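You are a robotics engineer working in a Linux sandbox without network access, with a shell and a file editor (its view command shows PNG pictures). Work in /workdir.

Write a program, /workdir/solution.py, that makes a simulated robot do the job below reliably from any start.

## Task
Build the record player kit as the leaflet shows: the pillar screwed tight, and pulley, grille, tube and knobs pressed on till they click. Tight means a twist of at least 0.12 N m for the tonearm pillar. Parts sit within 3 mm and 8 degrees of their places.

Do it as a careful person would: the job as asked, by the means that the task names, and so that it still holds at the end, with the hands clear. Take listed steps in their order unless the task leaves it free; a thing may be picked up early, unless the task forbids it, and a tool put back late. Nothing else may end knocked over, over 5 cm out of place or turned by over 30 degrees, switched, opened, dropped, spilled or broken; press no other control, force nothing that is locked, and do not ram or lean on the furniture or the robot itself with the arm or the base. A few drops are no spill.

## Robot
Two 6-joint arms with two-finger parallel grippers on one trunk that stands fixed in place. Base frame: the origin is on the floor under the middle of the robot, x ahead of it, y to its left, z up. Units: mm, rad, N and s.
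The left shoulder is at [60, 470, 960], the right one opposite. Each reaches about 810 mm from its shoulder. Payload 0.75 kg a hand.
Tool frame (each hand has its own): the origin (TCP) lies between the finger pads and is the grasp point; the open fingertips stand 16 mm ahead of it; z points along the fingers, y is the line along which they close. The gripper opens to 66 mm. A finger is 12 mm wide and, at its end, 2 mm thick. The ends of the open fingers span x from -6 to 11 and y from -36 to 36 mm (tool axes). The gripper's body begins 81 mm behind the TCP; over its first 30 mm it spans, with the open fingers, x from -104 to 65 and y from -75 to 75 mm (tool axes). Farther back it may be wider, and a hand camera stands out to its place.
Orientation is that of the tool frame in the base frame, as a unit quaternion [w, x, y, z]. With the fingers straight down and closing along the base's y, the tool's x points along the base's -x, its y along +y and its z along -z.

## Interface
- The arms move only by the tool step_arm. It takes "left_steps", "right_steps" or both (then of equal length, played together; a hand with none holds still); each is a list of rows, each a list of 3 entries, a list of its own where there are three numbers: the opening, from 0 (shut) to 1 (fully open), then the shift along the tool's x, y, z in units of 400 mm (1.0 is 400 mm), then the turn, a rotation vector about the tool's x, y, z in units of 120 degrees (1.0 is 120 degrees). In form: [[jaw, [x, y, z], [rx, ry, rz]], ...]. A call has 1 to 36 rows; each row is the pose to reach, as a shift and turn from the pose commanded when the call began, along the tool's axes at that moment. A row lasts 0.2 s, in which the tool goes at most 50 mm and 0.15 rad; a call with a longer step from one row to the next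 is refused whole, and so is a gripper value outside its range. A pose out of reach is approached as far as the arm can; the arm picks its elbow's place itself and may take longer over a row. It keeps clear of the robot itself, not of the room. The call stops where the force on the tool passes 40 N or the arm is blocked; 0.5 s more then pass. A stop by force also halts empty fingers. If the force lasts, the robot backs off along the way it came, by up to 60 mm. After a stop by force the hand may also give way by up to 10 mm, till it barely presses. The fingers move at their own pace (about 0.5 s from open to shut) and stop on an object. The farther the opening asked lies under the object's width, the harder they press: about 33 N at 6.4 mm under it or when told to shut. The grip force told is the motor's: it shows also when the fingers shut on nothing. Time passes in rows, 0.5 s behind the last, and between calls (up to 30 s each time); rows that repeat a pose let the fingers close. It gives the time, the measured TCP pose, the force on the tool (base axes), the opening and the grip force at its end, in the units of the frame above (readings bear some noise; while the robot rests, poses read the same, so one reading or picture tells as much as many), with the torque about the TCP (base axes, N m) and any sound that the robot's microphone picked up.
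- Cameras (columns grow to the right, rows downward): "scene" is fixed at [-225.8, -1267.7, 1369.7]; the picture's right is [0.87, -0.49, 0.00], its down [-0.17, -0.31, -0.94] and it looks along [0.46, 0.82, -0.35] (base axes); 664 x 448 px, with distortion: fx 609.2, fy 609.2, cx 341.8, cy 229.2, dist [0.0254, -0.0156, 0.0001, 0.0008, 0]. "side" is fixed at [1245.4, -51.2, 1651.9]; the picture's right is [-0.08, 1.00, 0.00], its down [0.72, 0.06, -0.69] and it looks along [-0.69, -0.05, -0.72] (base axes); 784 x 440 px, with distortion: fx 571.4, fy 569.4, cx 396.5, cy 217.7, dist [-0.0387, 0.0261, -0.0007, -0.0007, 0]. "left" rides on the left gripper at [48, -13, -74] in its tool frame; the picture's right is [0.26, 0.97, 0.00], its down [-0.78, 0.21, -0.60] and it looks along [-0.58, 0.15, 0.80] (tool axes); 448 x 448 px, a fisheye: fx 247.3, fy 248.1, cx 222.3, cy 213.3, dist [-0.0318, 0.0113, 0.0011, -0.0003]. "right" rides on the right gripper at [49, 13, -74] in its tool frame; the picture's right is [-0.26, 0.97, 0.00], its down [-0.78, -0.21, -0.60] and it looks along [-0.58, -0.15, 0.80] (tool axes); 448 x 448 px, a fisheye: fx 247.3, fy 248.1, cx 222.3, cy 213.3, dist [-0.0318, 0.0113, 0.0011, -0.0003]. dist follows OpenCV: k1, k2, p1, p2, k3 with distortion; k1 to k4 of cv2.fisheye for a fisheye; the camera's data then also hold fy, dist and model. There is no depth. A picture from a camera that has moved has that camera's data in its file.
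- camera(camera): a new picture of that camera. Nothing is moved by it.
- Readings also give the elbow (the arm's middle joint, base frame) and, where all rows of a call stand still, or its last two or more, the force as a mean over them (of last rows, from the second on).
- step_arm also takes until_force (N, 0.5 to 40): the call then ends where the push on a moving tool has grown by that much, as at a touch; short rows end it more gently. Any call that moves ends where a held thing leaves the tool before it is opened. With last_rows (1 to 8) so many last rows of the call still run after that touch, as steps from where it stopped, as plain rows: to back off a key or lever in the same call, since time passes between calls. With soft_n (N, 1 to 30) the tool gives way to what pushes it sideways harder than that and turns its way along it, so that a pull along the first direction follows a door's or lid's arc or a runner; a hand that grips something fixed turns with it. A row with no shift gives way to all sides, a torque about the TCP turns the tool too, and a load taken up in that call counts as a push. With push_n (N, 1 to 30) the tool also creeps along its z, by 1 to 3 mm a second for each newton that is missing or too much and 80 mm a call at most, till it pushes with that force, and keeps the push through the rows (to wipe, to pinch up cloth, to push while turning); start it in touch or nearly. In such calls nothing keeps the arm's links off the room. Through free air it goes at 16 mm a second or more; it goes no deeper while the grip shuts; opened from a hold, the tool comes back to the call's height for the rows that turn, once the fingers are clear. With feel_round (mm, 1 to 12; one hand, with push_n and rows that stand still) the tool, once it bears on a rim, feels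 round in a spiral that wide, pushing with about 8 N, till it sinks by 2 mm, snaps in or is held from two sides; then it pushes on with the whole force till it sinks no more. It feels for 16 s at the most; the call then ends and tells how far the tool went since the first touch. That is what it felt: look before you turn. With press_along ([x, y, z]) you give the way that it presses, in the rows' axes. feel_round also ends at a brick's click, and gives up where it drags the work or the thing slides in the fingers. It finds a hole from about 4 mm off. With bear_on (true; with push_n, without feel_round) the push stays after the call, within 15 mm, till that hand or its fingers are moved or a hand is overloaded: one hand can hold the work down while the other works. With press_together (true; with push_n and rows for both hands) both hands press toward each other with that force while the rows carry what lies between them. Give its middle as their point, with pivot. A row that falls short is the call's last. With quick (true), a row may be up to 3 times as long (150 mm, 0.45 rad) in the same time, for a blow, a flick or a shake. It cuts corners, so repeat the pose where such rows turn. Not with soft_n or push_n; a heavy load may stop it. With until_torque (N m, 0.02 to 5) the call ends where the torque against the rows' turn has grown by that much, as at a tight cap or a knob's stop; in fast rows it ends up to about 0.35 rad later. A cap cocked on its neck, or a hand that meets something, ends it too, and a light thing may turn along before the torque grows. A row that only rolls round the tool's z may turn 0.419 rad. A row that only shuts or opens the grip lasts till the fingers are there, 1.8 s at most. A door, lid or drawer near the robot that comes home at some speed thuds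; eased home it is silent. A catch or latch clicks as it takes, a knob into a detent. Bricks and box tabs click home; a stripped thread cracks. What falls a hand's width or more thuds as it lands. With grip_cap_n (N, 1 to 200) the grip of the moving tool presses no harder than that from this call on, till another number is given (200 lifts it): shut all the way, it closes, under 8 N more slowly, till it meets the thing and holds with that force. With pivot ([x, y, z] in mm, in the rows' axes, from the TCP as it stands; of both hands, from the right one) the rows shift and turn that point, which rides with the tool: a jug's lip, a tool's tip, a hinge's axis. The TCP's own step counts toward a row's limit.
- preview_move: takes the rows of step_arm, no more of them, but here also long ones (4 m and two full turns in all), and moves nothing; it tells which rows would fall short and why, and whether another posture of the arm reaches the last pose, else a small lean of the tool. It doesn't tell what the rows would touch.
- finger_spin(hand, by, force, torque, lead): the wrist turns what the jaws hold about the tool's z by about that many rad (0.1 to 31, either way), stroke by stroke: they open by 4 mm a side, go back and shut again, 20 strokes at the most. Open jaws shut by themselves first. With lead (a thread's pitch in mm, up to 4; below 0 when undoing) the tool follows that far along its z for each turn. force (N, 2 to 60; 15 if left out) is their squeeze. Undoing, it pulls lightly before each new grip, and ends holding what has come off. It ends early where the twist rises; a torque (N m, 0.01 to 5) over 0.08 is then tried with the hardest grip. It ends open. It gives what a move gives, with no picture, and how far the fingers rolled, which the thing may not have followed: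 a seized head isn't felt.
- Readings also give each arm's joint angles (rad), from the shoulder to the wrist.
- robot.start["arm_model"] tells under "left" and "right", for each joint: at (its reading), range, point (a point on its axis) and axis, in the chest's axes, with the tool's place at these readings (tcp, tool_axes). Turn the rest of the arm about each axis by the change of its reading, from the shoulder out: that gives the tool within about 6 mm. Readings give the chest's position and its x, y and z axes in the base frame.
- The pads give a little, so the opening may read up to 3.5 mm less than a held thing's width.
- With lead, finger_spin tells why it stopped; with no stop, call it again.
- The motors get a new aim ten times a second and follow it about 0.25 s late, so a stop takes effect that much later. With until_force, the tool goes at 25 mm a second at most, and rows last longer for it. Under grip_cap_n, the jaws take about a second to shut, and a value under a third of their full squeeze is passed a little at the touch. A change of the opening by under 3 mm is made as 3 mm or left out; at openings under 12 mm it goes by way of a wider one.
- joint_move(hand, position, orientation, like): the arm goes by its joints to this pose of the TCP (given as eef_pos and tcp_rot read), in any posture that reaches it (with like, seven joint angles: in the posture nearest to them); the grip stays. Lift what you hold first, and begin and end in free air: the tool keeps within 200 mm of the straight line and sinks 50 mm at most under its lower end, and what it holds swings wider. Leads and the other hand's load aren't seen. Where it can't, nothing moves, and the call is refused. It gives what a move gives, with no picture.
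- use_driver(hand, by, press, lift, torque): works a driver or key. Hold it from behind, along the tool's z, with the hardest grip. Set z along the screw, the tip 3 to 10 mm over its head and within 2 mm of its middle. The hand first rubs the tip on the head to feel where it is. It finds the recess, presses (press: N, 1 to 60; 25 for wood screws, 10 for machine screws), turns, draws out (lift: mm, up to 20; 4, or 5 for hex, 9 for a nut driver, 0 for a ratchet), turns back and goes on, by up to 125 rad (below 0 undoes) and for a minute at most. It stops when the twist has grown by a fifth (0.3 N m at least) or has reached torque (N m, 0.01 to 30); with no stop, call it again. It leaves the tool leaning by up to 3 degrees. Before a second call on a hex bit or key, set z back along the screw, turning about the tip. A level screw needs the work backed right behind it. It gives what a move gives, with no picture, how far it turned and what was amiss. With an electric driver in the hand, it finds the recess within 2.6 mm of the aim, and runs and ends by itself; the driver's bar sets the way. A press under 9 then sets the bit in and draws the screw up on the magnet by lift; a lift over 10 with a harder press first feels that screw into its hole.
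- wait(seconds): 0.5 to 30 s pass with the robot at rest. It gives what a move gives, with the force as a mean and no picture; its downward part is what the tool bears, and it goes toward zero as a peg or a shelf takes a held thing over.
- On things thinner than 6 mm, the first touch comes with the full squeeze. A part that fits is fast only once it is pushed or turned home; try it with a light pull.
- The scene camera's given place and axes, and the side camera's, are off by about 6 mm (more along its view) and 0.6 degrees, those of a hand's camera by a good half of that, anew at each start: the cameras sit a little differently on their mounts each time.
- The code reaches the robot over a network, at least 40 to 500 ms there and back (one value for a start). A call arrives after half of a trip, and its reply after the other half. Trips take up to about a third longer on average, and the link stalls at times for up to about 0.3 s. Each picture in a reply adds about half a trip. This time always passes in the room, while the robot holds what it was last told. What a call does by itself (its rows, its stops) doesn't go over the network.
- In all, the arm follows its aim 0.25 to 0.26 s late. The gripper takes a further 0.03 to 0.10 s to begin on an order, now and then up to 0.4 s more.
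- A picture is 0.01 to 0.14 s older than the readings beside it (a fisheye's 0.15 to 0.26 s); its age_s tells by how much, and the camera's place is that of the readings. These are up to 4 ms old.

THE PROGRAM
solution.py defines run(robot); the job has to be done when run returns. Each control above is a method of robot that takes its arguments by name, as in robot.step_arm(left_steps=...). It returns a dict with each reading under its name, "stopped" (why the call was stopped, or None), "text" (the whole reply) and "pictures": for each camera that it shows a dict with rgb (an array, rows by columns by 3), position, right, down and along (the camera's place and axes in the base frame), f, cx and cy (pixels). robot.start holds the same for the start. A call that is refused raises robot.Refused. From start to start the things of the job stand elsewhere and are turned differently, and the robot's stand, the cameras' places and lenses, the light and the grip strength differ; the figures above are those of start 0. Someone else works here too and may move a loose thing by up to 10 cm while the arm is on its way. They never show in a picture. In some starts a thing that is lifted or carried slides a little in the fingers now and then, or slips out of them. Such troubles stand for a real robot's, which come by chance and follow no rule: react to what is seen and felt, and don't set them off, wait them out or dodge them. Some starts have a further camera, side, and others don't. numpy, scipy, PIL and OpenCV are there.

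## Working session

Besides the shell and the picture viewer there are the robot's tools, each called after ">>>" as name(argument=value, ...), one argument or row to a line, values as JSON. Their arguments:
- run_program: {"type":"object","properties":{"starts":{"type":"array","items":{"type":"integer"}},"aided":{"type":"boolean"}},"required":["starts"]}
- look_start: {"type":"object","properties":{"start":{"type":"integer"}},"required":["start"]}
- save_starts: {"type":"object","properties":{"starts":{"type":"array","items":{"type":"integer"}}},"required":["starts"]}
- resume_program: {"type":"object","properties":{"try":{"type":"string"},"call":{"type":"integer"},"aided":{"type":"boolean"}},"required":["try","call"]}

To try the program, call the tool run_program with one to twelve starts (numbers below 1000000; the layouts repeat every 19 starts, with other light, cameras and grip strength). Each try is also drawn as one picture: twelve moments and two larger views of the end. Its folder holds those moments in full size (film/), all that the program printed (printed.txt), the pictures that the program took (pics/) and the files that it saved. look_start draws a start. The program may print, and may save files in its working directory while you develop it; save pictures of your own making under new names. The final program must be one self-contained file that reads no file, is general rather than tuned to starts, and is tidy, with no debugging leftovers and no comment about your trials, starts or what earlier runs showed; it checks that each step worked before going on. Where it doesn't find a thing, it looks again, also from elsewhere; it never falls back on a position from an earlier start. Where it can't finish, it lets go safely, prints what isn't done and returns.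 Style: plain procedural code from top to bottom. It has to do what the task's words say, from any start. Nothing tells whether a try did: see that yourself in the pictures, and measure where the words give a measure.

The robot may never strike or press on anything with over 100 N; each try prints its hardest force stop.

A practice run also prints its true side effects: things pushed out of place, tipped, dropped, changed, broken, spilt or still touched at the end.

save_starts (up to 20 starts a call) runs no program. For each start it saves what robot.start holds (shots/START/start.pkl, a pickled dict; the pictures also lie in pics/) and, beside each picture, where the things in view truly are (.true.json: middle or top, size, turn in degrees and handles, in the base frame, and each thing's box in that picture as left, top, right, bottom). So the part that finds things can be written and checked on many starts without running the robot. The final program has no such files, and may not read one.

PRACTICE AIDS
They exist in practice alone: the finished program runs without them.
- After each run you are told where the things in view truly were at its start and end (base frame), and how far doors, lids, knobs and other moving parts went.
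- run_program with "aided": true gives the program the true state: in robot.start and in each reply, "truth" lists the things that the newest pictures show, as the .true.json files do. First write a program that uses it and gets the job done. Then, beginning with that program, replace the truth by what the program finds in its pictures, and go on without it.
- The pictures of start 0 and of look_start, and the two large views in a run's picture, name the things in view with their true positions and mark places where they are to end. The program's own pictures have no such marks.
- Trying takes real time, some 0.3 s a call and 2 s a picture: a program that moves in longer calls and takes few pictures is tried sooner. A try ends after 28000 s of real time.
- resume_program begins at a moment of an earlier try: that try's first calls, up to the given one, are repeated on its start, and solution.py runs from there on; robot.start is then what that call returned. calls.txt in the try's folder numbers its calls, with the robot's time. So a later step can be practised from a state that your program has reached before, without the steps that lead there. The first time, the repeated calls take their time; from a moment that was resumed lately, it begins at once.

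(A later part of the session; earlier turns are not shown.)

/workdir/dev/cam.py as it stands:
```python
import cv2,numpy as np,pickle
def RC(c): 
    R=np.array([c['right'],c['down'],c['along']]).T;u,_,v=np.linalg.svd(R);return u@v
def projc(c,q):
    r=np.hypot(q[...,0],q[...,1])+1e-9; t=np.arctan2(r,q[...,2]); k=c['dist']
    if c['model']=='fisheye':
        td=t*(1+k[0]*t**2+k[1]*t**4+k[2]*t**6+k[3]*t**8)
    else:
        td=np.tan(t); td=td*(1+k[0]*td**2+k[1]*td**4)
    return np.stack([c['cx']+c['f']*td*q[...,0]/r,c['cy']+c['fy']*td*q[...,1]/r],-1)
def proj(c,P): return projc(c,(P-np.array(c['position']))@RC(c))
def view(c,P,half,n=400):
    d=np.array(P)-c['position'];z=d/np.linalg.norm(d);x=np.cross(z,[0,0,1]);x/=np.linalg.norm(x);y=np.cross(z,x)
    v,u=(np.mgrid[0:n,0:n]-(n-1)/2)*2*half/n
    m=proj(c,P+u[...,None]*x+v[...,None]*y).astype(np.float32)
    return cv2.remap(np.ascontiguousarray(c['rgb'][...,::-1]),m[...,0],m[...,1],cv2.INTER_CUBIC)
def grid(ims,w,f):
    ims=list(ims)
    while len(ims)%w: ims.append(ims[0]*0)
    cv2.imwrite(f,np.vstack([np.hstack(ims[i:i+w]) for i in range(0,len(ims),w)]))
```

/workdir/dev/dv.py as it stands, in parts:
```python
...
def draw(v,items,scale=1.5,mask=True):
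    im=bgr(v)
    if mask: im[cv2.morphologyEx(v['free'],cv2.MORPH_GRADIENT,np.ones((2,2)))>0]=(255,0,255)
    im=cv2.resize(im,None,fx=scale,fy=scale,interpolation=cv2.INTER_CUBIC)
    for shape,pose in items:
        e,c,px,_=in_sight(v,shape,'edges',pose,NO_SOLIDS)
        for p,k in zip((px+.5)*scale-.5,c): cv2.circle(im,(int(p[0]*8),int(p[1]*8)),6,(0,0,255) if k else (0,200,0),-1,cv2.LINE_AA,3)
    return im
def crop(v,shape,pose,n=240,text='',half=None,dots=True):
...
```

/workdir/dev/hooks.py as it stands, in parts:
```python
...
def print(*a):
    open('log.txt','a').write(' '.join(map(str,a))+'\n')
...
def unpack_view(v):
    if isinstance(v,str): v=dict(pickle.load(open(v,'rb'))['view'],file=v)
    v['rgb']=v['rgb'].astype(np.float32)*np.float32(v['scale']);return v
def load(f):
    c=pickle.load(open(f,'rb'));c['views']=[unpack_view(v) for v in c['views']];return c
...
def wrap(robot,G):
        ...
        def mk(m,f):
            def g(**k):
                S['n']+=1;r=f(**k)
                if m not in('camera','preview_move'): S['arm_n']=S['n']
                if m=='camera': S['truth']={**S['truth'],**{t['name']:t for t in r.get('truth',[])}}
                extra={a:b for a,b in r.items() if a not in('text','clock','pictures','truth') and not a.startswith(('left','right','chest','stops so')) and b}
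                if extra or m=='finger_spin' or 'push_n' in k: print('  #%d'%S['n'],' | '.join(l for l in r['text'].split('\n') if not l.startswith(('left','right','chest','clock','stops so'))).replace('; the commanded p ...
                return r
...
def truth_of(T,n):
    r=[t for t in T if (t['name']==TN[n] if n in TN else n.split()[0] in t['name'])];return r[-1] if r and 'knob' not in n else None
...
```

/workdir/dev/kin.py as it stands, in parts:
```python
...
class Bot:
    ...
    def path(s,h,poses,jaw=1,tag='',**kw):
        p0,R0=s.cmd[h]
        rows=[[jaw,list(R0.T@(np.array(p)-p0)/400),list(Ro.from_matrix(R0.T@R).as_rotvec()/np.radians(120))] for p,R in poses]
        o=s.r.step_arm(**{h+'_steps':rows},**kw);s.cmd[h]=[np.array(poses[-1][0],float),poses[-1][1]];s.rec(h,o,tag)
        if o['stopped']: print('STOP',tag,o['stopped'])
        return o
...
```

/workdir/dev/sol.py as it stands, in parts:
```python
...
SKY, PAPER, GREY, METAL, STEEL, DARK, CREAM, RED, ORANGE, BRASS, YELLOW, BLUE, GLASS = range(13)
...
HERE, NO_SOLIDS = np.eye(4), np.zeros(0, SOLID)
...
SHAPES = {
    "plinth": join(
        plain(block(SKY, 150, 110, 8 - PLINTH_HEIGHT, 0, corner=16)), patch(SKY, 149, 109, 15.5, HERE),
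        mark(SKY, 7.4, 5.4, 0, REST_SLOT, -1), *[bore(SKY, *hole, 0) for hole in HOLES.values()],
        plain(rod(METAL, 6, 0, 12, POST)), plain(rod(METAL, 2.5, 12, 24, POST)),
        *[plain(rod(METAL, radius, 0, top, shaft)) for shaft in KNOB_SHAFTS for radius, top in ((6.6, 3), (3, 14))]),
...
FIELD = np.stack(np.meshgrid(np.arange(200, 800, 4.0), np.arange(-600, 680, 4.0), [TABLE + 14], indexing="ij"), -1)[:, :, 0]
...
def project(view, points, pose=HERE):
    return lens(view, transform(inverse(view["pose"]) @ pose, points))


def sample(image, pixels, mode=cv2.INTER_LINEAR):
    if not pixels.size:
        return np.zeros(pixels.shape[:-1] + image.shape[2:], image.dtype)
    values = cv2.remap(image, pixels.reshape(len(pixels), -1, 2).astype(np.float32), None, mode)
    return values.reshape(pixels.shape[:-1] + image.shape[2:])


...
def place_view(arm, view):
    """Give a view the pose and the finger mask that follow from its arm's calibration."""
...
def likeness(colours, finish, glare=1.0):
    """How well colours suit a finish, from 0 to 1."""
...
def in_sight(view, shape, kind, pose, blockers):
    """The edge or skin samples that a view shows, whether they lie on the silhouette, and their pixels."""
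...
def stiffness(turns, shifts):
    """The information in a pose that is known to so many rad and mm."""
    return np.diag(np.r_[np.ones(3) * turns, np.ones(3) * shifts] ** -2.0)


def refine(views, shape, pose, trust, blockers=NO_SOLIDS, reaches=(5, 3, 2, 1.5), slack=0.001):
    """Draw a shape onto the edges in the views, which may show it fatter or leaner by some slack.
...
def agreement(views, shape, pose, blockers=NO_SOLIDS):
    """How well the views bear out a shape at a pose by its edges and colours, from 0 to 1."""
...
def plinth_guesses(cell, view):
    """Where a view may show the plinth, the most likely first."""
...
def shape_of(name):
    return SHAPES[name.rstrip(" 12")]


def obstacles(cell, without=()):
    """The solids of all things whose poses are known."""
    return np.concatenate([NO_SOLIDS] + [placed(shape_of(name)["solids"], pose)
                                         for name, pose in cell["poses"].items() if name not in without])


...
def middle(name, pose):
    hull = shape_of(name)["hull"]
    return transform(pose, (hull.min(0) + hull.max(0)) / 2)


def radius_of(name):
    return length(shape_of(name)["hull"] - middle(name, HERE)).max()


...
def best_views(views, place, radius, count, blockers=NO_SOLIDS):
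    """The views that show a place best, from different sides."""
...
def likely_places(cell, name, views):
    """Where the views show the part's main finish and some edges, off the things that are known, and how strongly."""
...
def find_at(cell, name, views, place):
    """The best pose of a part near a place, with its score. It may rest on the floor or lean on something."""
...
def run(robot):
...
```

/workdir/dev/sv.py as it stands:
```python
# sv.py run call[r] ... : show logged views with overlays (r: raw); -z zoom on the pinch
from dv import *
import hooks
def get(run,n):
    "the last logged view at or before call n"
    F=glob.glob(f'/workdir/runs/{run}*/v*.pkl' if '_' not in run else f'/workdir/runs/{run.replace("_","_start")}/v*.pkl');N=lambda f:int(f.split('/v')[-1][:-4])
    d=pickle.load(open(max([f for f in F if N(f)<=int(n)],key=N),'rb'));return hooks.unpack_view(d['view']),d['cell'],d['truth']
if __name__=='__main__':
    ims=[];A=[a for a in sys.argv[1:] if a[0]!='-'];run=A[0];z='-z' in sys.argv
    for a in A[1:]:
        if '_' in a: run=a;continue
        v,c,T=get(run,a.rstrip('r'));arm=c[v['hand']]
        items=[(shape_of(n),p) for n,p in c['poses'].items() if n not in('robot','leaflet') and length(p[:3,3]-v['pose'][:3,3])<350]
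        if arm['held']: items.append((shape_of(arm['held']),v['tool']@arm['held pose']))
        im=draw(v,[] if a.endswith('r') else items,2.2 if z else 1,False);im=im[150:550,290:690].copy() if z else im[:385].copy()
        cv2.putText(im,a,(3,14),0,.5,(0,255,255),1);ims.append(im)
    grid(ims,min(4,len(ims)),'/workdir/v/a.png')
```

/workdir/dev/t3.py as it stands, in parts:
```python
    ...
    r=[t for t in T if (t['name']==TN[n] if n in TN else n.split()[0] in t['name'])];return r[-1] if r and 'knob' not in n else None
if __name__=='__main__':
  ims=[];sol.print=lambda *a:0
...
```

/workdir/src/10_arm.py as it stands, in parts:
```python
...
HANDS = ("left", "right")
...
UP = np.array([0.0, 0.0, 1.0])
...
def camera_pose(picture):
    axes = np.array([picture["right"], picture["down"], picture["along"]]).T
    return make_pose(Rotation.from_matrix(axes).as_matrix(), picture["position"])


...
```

View /workdir/v/a.png

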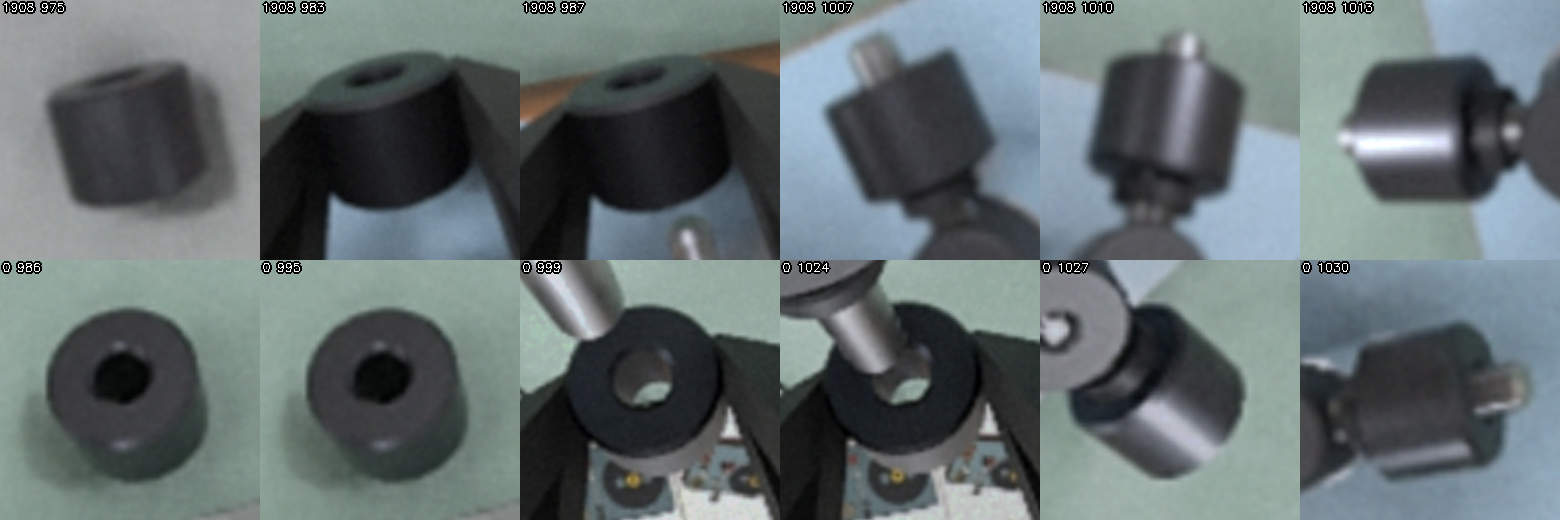

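```bash
cd /workdir/dev; cat > rp.py <<'EOF'
# replay helpers: survey views of a run with the calibration at call n
from dv import *
from sv import get
import hooks
from t3 import truth_of
def replay(run,n,first=0):
    v,c,T=get(run,n);F=glob.glob(f'/workdir/runs/{run.replace("_","_start")}/v*.pkl');N=lambda f:int(f.split('/v')[-1][:-4])
    V=[dict(hooks.unpack_view(f),n=N(f)) for f in sorted(F,key=N) if first<=N(f)<=int(n)]
    for v in V: place_view(c[v['hand']],v)
    return c,V,list(T.values())
if __name__=='__main__':
  ims=[]
  for a in sys.argv[1:]:
    run,n,name,*first=a.split(':');c,V,T=replay(run,n,int(first[0]) if first else 0);c['poses'].pop(name,0);t=truth_of(T,name);tc=np.array(t['centre']);print(a,tc,t['tilt'],len(V))
    for pl,h in itertools.islice(likely_places(c,name,V),6):
        s,p=find_at(c,name,V,pl);print('  %s heat %.2f score %.2f'%(pl,h,s),p is not None and (middle(name,p)-tc).round(),p is not None and np.degrees(np.arccos(p[2,2])).round())
    s,p=find_at(c,name,V,tc*[1,1,0]+754*UP);print('  at truth %.2f'%s,(middle(name,p)-tc).round(),np.degrees(np.arccos(p[2,2])).round())
    B=best_views(V,tc,radius_of(name),4,obstacles(c));print('  agree',[round(agreement([v],shape_of(name),p,obstacles(c)),2) for v in B])
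    ims+=[crop(v,shape_of(name),p,230,str(v['n']),radius_of(name)+18,i>0) for i,v in enumerate(B[:1]+B+B)][:5]
  grid(ims,5,'/workdir/v/a.png')
EOF
rm -f ../v/a.png; export OMP_NUM_THREADS=1; python3 rp.py 032_1901:143:pulley 032_1902:151:hub 032_1912:129:motor 032_1908:152:tonearm
```

```text
032_1901:143:pulley [ 716. -342.  747.] 0 45
  [ 716. -340.  754.] heat 0.08 score 0.08 [ 7.  2. -2.] 20.0
  at truth 0.06 [ 7.  2. -0.] 0.0
  agree [np.float64(0.05), np.float64(0.05), np.float64(0.18), np.float64(0.0)]
032_1902:151:hub [489. 291. 770.] 44 48
  [ 584. -432.  754.] heat 0.68 score 0.11 [  97. -721.   -2.] 134.0
  [732.   0. 754.] heat 0.27 score 0.09 [ 234. -302.   -2.] 56.0
  [ 728. -216.  754.] heat 0.27 score 0.09 [ 236. -480.  -10.] 55.0
  [728. -36. 754.] heat 0.26 score 0.10 [ 233. -303.  -12.] 128.0
  [732.  28. 754.] heat 0.26 score 0.10 [ 238. -281.   -6.] 46.0
  [ 728. -156.  754.] heat 0.25 score 0.06 [ 235. -477.   -8.] 56.0
  at truth 0.14 [-5.  1. -0.] 43.0
  agree [np.float64(0.07), np.float64(0.12), np.float64(0.28), np.float64(0.13)]
032_1912:129:motor [449. 243. 767.] 0 42
  [452. 240. 754.] heat 0.21 score 0.00 [ 5. -3. -0.] 0.0
  [440. 216. 754.] heat 0.05 score 0.00 [ 12. -10.  -6.] 81.0
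  [ 500. -104.  788.] heat 0.03 score 0.02 [  60. -363.   28.] 81.0
  [428. 252. 754.] heat 0.03 score 0.00 [-2.  6. -6.] 81.0
  [ 460. -100.  788.] heat 0.03 score 0.04 [  14. -357.   28.] 81.0
  [552. -96. 788.] heat 0.02 score 0.03 [ 115. -364.   28.] 81.0
  at truth 0.00 [ 5. -3. -0.] 0.0
  agree [np.float64(0.34), np.float64(0.29), np.float64(0.35), np.float64(0.35)]
032_1908:152:tonearm [522. -77. 755.] 17 48
  [588. -92. 754.] heat 0.50 score 0.17 [3. 3. 3.] 13.0
  [ 552. -132.  754.] heat 0.43 score 0.15 [2. 2. 7.] 0.0
  [688. -72. 754.] heat 0.42 score 0.12 [ 80. -31.   7.] 0.0
  [ 704. -232.  754.] heat 0.40 score 0.06 [ 140. -131.    1.] 0.0
  [ 668. -108.  754.] heat 0.40 score 0.11 [ 76. -34.   6.] 11.0
  [560. -88. 754.] heat 0.36 score 0.15 [2. 2. 7.] 0.0
  at truth 0.21 [2. 0. 1.] 17.0
  agree [np.float64(0.21), np.float64(0.32), np.float64(0.25), np.float64(0.19)]
```

View /workdir/v/a.png

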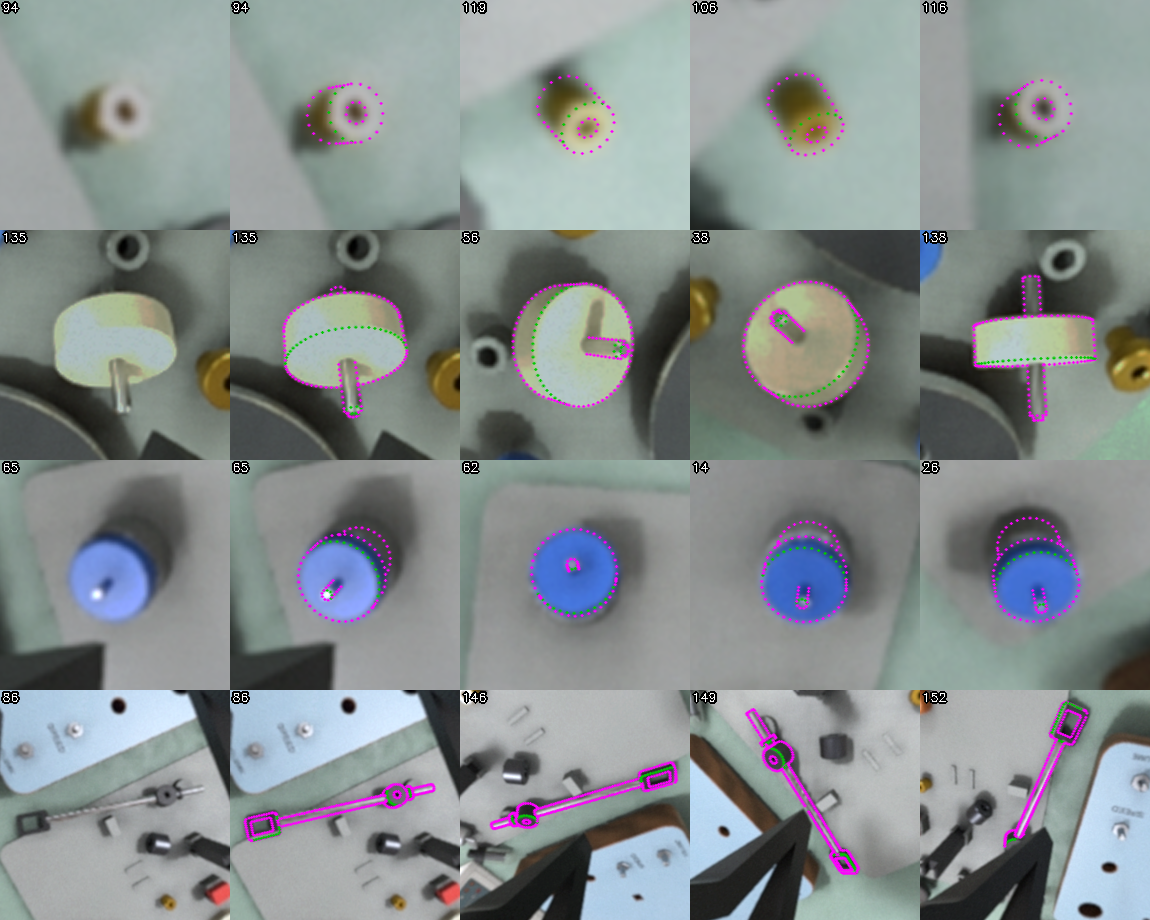

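```bash
cd /workdir/dev; ls ../runs/032_start1918/v*.pkl | wc -l; cat > /tmp/d.py <<'EOF'
import sys;sys.path.insert(0,'/workdir/dev')
from rp import *
c,V,T=replay('032_1918',15);ims=[]
for v in V:
    sh=SHAPES['plinth'];R=[]
    for g in plinth_guesses(c,v):
        p,i=refine([v],sh,g,stiffness(0.05,20),reaches=(12,8,5,3,2,1.5));R.append((agreement([v],sh,p),p))
    s,p=max(R,key=lambda r:r[0]);sk,_,px,_=in_sight(v,sh,'skin',p,NO_SOLIDS);col=sample(v['rgb'],px)
    print(v['n'],v['hand'],[round(r[0],2) for r in R],p[:3,3],np.median(col,0),likeness(col,SKY).mean(),c[v['hand']]['tint'],c[v['hand']]['gain']);ims.append(draw(v,[(sh,p)],.8))
f=sorted(glob.glob('/workdir/runs/032_start1918/pics/*.png'));print(f[:6]);ims+=[cv2.resize(cv2.imread(x),ims[0].shape[:2]) for x in [x for x in f if 'left' in x][1:5]]
grid(ims,4,'/workdir/v/a.png')
EOF
rm -f ../v/a.png; python3 /tmp/d.py
```

```text
28
5 left [np.float64(0.0), np.float64(0.0), np.float64(0.0)] [333.6 121.6 782.9] [0.4 0.5 0.5] 0.13640212 [0.9 1.  1. ] 0.0022287301
8 left [np.float64(0.1), np.float64(0.0), np.float64(0.0)] [518.9 -19.6 776. ] [0.6 0.6 0.6] 0.33452004 [0.9 1.  1. ] 0.0022287301
11 left [np.float64(0.0), np.float64(0.0), np.float64(0.0)] [350.  -8. 780.] [nan nan nan] nan [0.9 1.  1. ] 0.0022287301
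14 left [np.float64(0.11), np.float64(0.0), np.float64(0.0)] [510.1 -21.  770. ] [0.6 0.6 0.6] 0.34980974 [0.9 1.  1. ] 0.0022287301
['/workdir/runs/032_start1918/pics/000_left.png', '/workdir/runs/032_start1918/pics/000_right.png', '/workdir/runs/032_start1918/pics/000_scene.png', '/workdir/runs/032_start1918/pics/000_side.png', '/workdir/runs/032_start1918/pics/006_left.png', '/workdir/runs/032_start1918/pics/009_left.png']
numpy/_core/fromnumeric.py:3860: RuntimeWarning: Mean of empty slice.
  return _methods._mean(a, axis=axis, dtype=dtype,
numpy/_core/_methods.py:136: RuntimeWarning: invalid value encountered in divide
  ret = um.true_divide(
/tmp/d.py:9: RuntimeWarning: Mean of empty slice.
  print(v['n'],v['hand'],[round(r[0],2) for r in R],p[:3,3],np.median(col,0),likeness(col,SKY).mean(),c[v['hand']]['tint'],c[v['hand']]['gain']);ims.append(draw(v,[(sh,p)],.8))
numpy/_core/_methods.py:144: RuntimeWarning: invalid value encountered in scalar divide
  ret = ret.dtype.type(ret / rcount)
```

View /workdir/v/a.png

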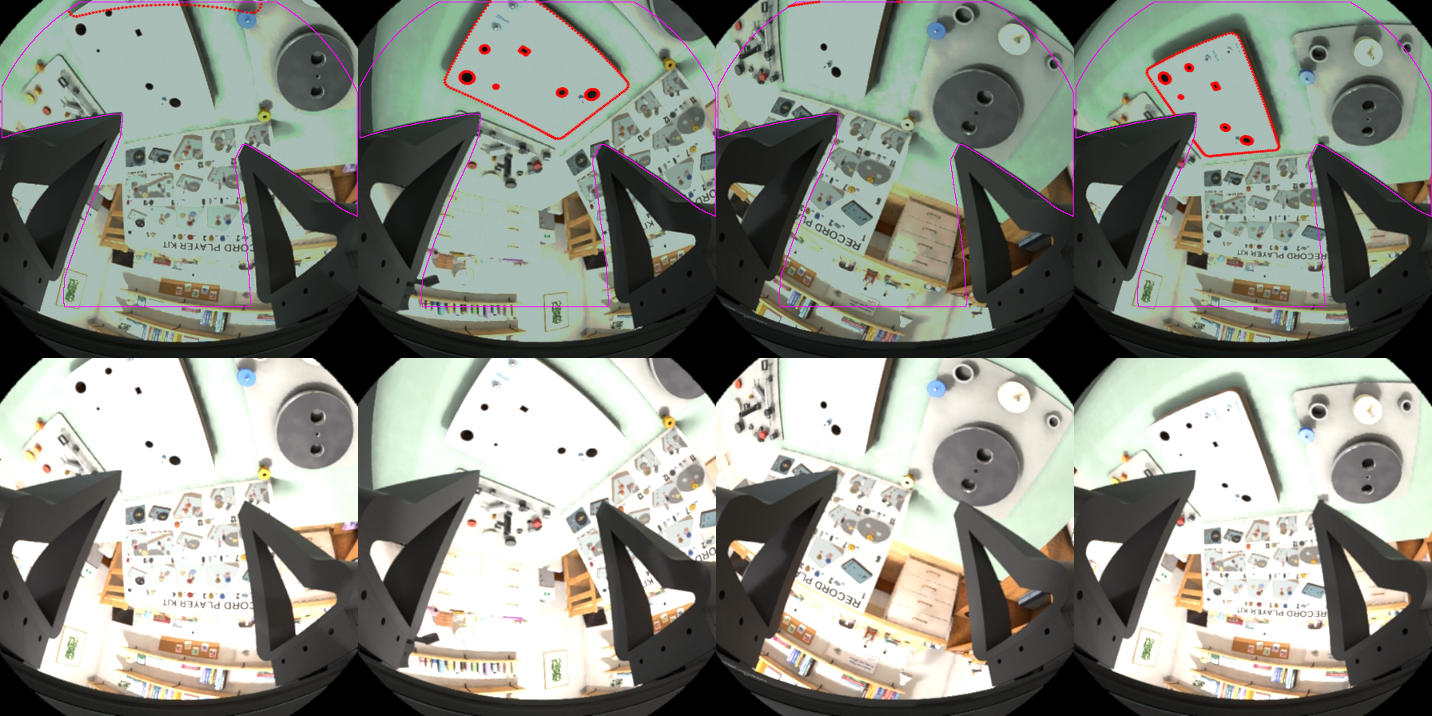

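>>> save_starts(
  starts=[3800,3801,3802,3803,3804,3805,3806,3807,3808,3809,3810,3811,3812,3813,3814,3815,3816,3817,3818,3819],
)

```text
shots/3800: start.pkl, pics/000_scene.true.json, pics/000_right.true.json, pics/000_left.true.json, pics/000_side.true.json
shots/3801: start.pkl, pics/000_scene.true.json, pics/000_right.true.json, pics/000_left.true.json, pics/000_side.true.json
shots/3802: start.pkl, pics/000_scene.true.json, pics/000_right.true.json, pics/000_left.true.json, pics/000_side.true.json
shots/3803: start.pkl, pics/000_scene.true.json, pics/000_right.true.json, pics/000_left.true.json, pics/000_side.true.json
shots/3804: start.pkl, pics/000_scene.true.json, pics/000_right.true.json, pics/000_left.true.json, pics/000_side.true.json
shots/3805: start.pkl, pics/000_scene.true.json, pics/000_right.true.json, pics/000_left.true.json, pics/000_side.true.json
shots/3806: start.pkl, pics/000_scene.true.json, pics/000_right.true.json, pics/000_left.true.json, pics/000_side.true.json
shots/3807: start.pkl, pics/000_scene.true.json, pics/000_right.true.json, pics/000_left.true.json, pics/000_side.true.json
shots/3808: start.pkl, pics/000_scene.true.json, pics/000_right.true.json, pics/000_left.true.json, pics/000_side.true.json
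shots/3809: start.pkl, pics/000_scene.true.json, pics/000_right.true.json, pics/000_left.true.json, pics/000_side.true.json
shots/3810: start.pkl, pics/000_scene.true.json, pics/000_right.true.json, pics/000_left.true.json, pics/000_side.true.json
shots/3811: start.pkl, pics/000_scene.true.json, pics/000_right.true.json, pics/000_left.true.json, pics/000_side.true.json
shots/3812: start.pkl, pics/000_scene.true.json, pics/000_right.true.json, pics/000_left.true.json, pics/000_side.true.json
shots/3813: start.pkl, pics/000_scene.true.json, pics/000_right.true.json, pics/000_left.true.json, pics/000_side.true.json
shots/3814: start.pkl, pics/000_scene.true.json, pics/000_right.true.json, pics/000_left.true.json, pics/000_side.true.json
shots/3815: start.pkl, pics/000_scene.true.json, pics/000_right.true.json, pics/000_left.true.json, pics/000_side.true.json
shots/3816: start.pkl, pics/000_scene.true.json, pics/000_right.true.json, pics/000_left.true.json, pics/000_side.true.json
shots/3817: start.pkl, pics/000_scene.true.json, pics/000_right.true.json, pics/000_left.true.json, pics/000_side.true.json
shots/3818: start.pkl, pics/000_scene.true.json, pics/000_right.true.json, pics/000_left.true.json, pics/000_side.true.json
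shots/3819: start.pkl, pics/000_scene.true.json, pics/000_right.true.json, pics/000_left.true.json, pics/000_side.true.json
```

>>> save_starts(
  starts=[3820,3821,3822,3823,3824,3825,3826,3827,3828,3829,3830,3831,3832,3833,3834,3835,3836,3837,3838,3839],
)

```text
shots/3820: start.pkl, pics/000_scene.true.json, pics/000_right.true.json, pics/000_left.true.json, pics/000_side.true.json
shots/3821: start.pkl, pics/000_scene.true.json, pics/000_right.true.json, pics/000_left.true.json, pics/000_side.true.json
shots/3822: start.pkl, pics/000_scene.true.json, pics/000_right.true.json, pics/000_left.true.json, pics/000_side.true.json
shots/3823: start.pkl, pics/000_scene.true.json, pics/000_right.true.json, pics/000_left.true.json, pics/000_side.true.json
shots/3824: start.pkl, pics/000_scene.true.json, pics/000_right.true.json, pics/000_left.true.json, pics/000_side.true.json
shots/3825: start.pkl, pics/000_scene.true.json, pics/000_right.true.json, pics/000_left.true.json, pics/000_side.true.json
shots/3826: start.pkl, pics/000_scene.true.json, pics/000_right.true.json, pics/000_left.true.json, pics/000_side.true.json
shots/3827: start.pkl, pics/000_scene.true.json, pics/000_right.true.json, pics/000_left.true.json, pics/000_side.true.json
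shots/3828: start.pkl, pics/000_scene.true.json, pics/000_right.true.json, pics/000_left.true.json, pics/000_side.true.json
shots/3829: start.pkl, pics/000_scene.true.json, pics/000_right.true.json, pics/000_left.true.json, pics/000_side.true.json
shots/3830: start.pkl, pics/000_scene.true.json, pics/000_right.true.json, pics/000_left.true.json, pics/000_side.true.json
shots/3831: start.pkl, pics/000_scene.true.json, pics/000_right.true.json, pics/000_left.true.json, pics/000_side.true.json
shots/3832: start.pkl, pics/000_scene.true.json, pics/000_right.true.json, pics/000_left.true.json, pics/000_side.true.json
shots/3833: start.pkl, pics/000_scene.true.json, pics/000_right.true.json, pics/000_left.true.json, pics/000_side.true.json
shots/3834: start.pkl, pics/000_scene.true.json, pics/000_right.true.json, pics/000_left.true.json, pics/000_side.true.json
shots/3835: start.pkl, pics/000_scene.true.json, pics/000_right.true.json, pics/000_left.true.json, pics/000_side.true.json
shots/3836: start.pkl, pics/000_scene.true.json, pics/000_right.true.json, pics/000_left.true.json, pics/000_side.true.json
shots/3837: start.pkl, pics/000_scene.true.json, pics/000_right.true.json, pics/000_left.true.json, pics/000_side.true.json
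shots/3838: start.pkl, pics/000_scene.true.json, pics/000_right.true.json, pics/000_left.true.json, pics/000_side.true.json
shots/3839: start.pkl, pics/000_scene.true.json, pics/000_right.true.json, pics/000_left.true.json, pics/000_side.true.json
```

>>> save_starts(
  starts=[3840,3841,3842,3843,3844,3845,3846,3847,3848,3849,3850,3851,3852,3853,3854,3855,3856,1918,1902,1901],
)

```text
shots/3840: start.pkl, pics/000_scene.true.json, pics/000_right.true.json, pics/000_left.true.json, pics/000_side.true.json
shots/3841: start.pkl, pics/000_scene.true.json, pics/000_right.true.json, pics/000_left.true.json, pics/000_side.true.json
shots/3842: start.pkl, pics/000_scene.true.json, pics/000_right.true.json, pics/000_left.true.json, pics/000_side.true.json
shots/3843: start.pkl, pics/000_scene.true.json, pics/000_right.true.json, pics/000_left.true.json, pics/000_side.true.json
shots/3844: start.pkl, pics/000_scene.true.json, pics/000_right.true.json, pics/000_left.true.json, pics/000_side.true.json
shots/3845: start.pkl, pics/000_scene.true.json, pics/000_right.true.json, pics/000_left.true.json, pics/000_side.true.json
shots/3846: start.pkl, pics/000_scene.true.json, pics/000_right.true.json, pics/000_left.true.json, pics/000_side.true.json
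shots/3847: start.pkl, pics/000_scene.true.json, pics/000_right.true.json, pics/000_left.true.json, pics/000_side.true.json
shots/3848: start.pkl, pics/000_scene.true.json, pics/000_right.true.json, pics/000_left.true.json, pics/000_side.true.json
shots/3849: start.pkl, pics/000_scene.true.json, pics/000_right.true.json, pics/000_left.true.json, pics/000_side.true.json
shots/3850: start.pkl, pics/000_scene.true.json, pics/000_right.true.json, pics/000_left.true.json, pics/000_side.true.json
shots/3851: start.pkl, pics/000_scene.true.json, pics/000_right.true.json, pics/000_left.true.json, pics/000_side.true.json
shots/3852: start.pkl, pics/000_scene.true.json, pics/000_right.true.json, pics/000_left.true.json, pics/000_side.true.json
shots/3853: start.pkl, pics/000_scene.true.json, pics/000_right.true.json, pics/000_left.true.json, pics/000_side.true.json
shots/3854: start.pkl, pics/000_scene.true.json, pics/000_right.true.json, pics/000_left.true.json, pics/000_side.true.json
shots/3855: start.pkl, pics/000_scene.true.json, pics/000_right.true.json, pics/000_left.true.json, pics/000_side.true.json
shots/3856: start.pkl, pics/000_scene.true.json, pics/000_right.true.json, pics/000_left.true.json, pics/000_side.true.json
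shots/1918: start.pkl, pics/000_scene.true.json, pics/000_right.true.json, pics/000_left.true.json, pics/000_side.true.json
shots/1902: start.pkl, pics/000_scene.true.json, pics/000_right.true.json, pics/000_left.true.json, pics/000_side.true.json
shots/1901: start.pkl, pics/000_scene.true.json, pics/000_right.true.json, pics/000_left.true.json, pics/000_side.true.json
```

```bash
cd /workdir/dev; cat > /tmp/d.py <<'EOF'
import sys;sys.path.insert(0,'/workdir/dev')
from dv import *
R=[]
for s in [*range(3800,3857),1918,1902,1901]:
    st=pickle.load(open(f'/workdir/shots/{s}/start.pkl','rb'))
    for h in HANDS:
        p=st['pictures'][h];v={'pose':camera_pose(p),'focal':np.array([p['f'],p['fy']]),'centre':np.array([p['cx'],p['cy']]),'bend':np.r_[p['dist'][::-1],1.]}
        px=project(v,FIELD[10:130:3,30:280:3]);c=sample(p['rgb'].astype(np.float32),px).reshape(-1,3);c=c[(c[:,1]>95)]
        if len(c)>400: R.append((np.median(c[:,1]),np.mean(c.min(1)>245),s,h,p['rgb']))
R.sort(key=lambda r:-r[0]);print(len(R),[(int(r[0]),round(r[1],2),r[2],r[3][0]) for r in R[:14]]);print([int(r[0]) for r in R[14::5]],[(int(r[0]),r[2],r[3][0]) for r in R[-4:]])
ims=[]
for r in R[:8]+R[-4:]:
    im=cv2.resize(r[4][:385,:,::-1],None,fx=.75,fy=.75,interpolation=cv2.INTER_AREA);cv2.putText(im,'%d%s'%(r[2],r[3][0]),(2,14),0,.5,(0,0,255),1);ims.append(im)
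grid(ims,4,'/workdir/v/a.png')
EOF
rm -f ../v/a.png; python3 /tmp/d.py | sed 's/np.float64//g'
```

```text
110 [(254, (0.44), 1918, 'l'), (253, (0.3), 1902, 'l'), (236, (0.01), 1902, 'r'), (228, (0.01), 3852, 'r'), (227, (0.13), 3856, 'l'), (226, (0.07), 3807, 'l'), (225, (0.01), 3817, 'r'), (223, (0.11), 3849, 'l'), (222, (0.02), 3820, 'r'), (221, (0.08), 3852, 'l'), (218, (0.05), 3817, 'l'), (216, (0.04), 3820, 'l'), (210, (0.01), 3828, 'l'), (210, (0.1), 3851, 'l')]
[208, 205, 202, 200, 194, 190, 189, 187, 185, 181, 179, 178, 174, 172, 170, 168, 165, 160, 150, 125] [(146, 3800, 'r'), (146, 3811, 'l'), (144, 3808, 'l'), (125, 3848, 'l')]
```

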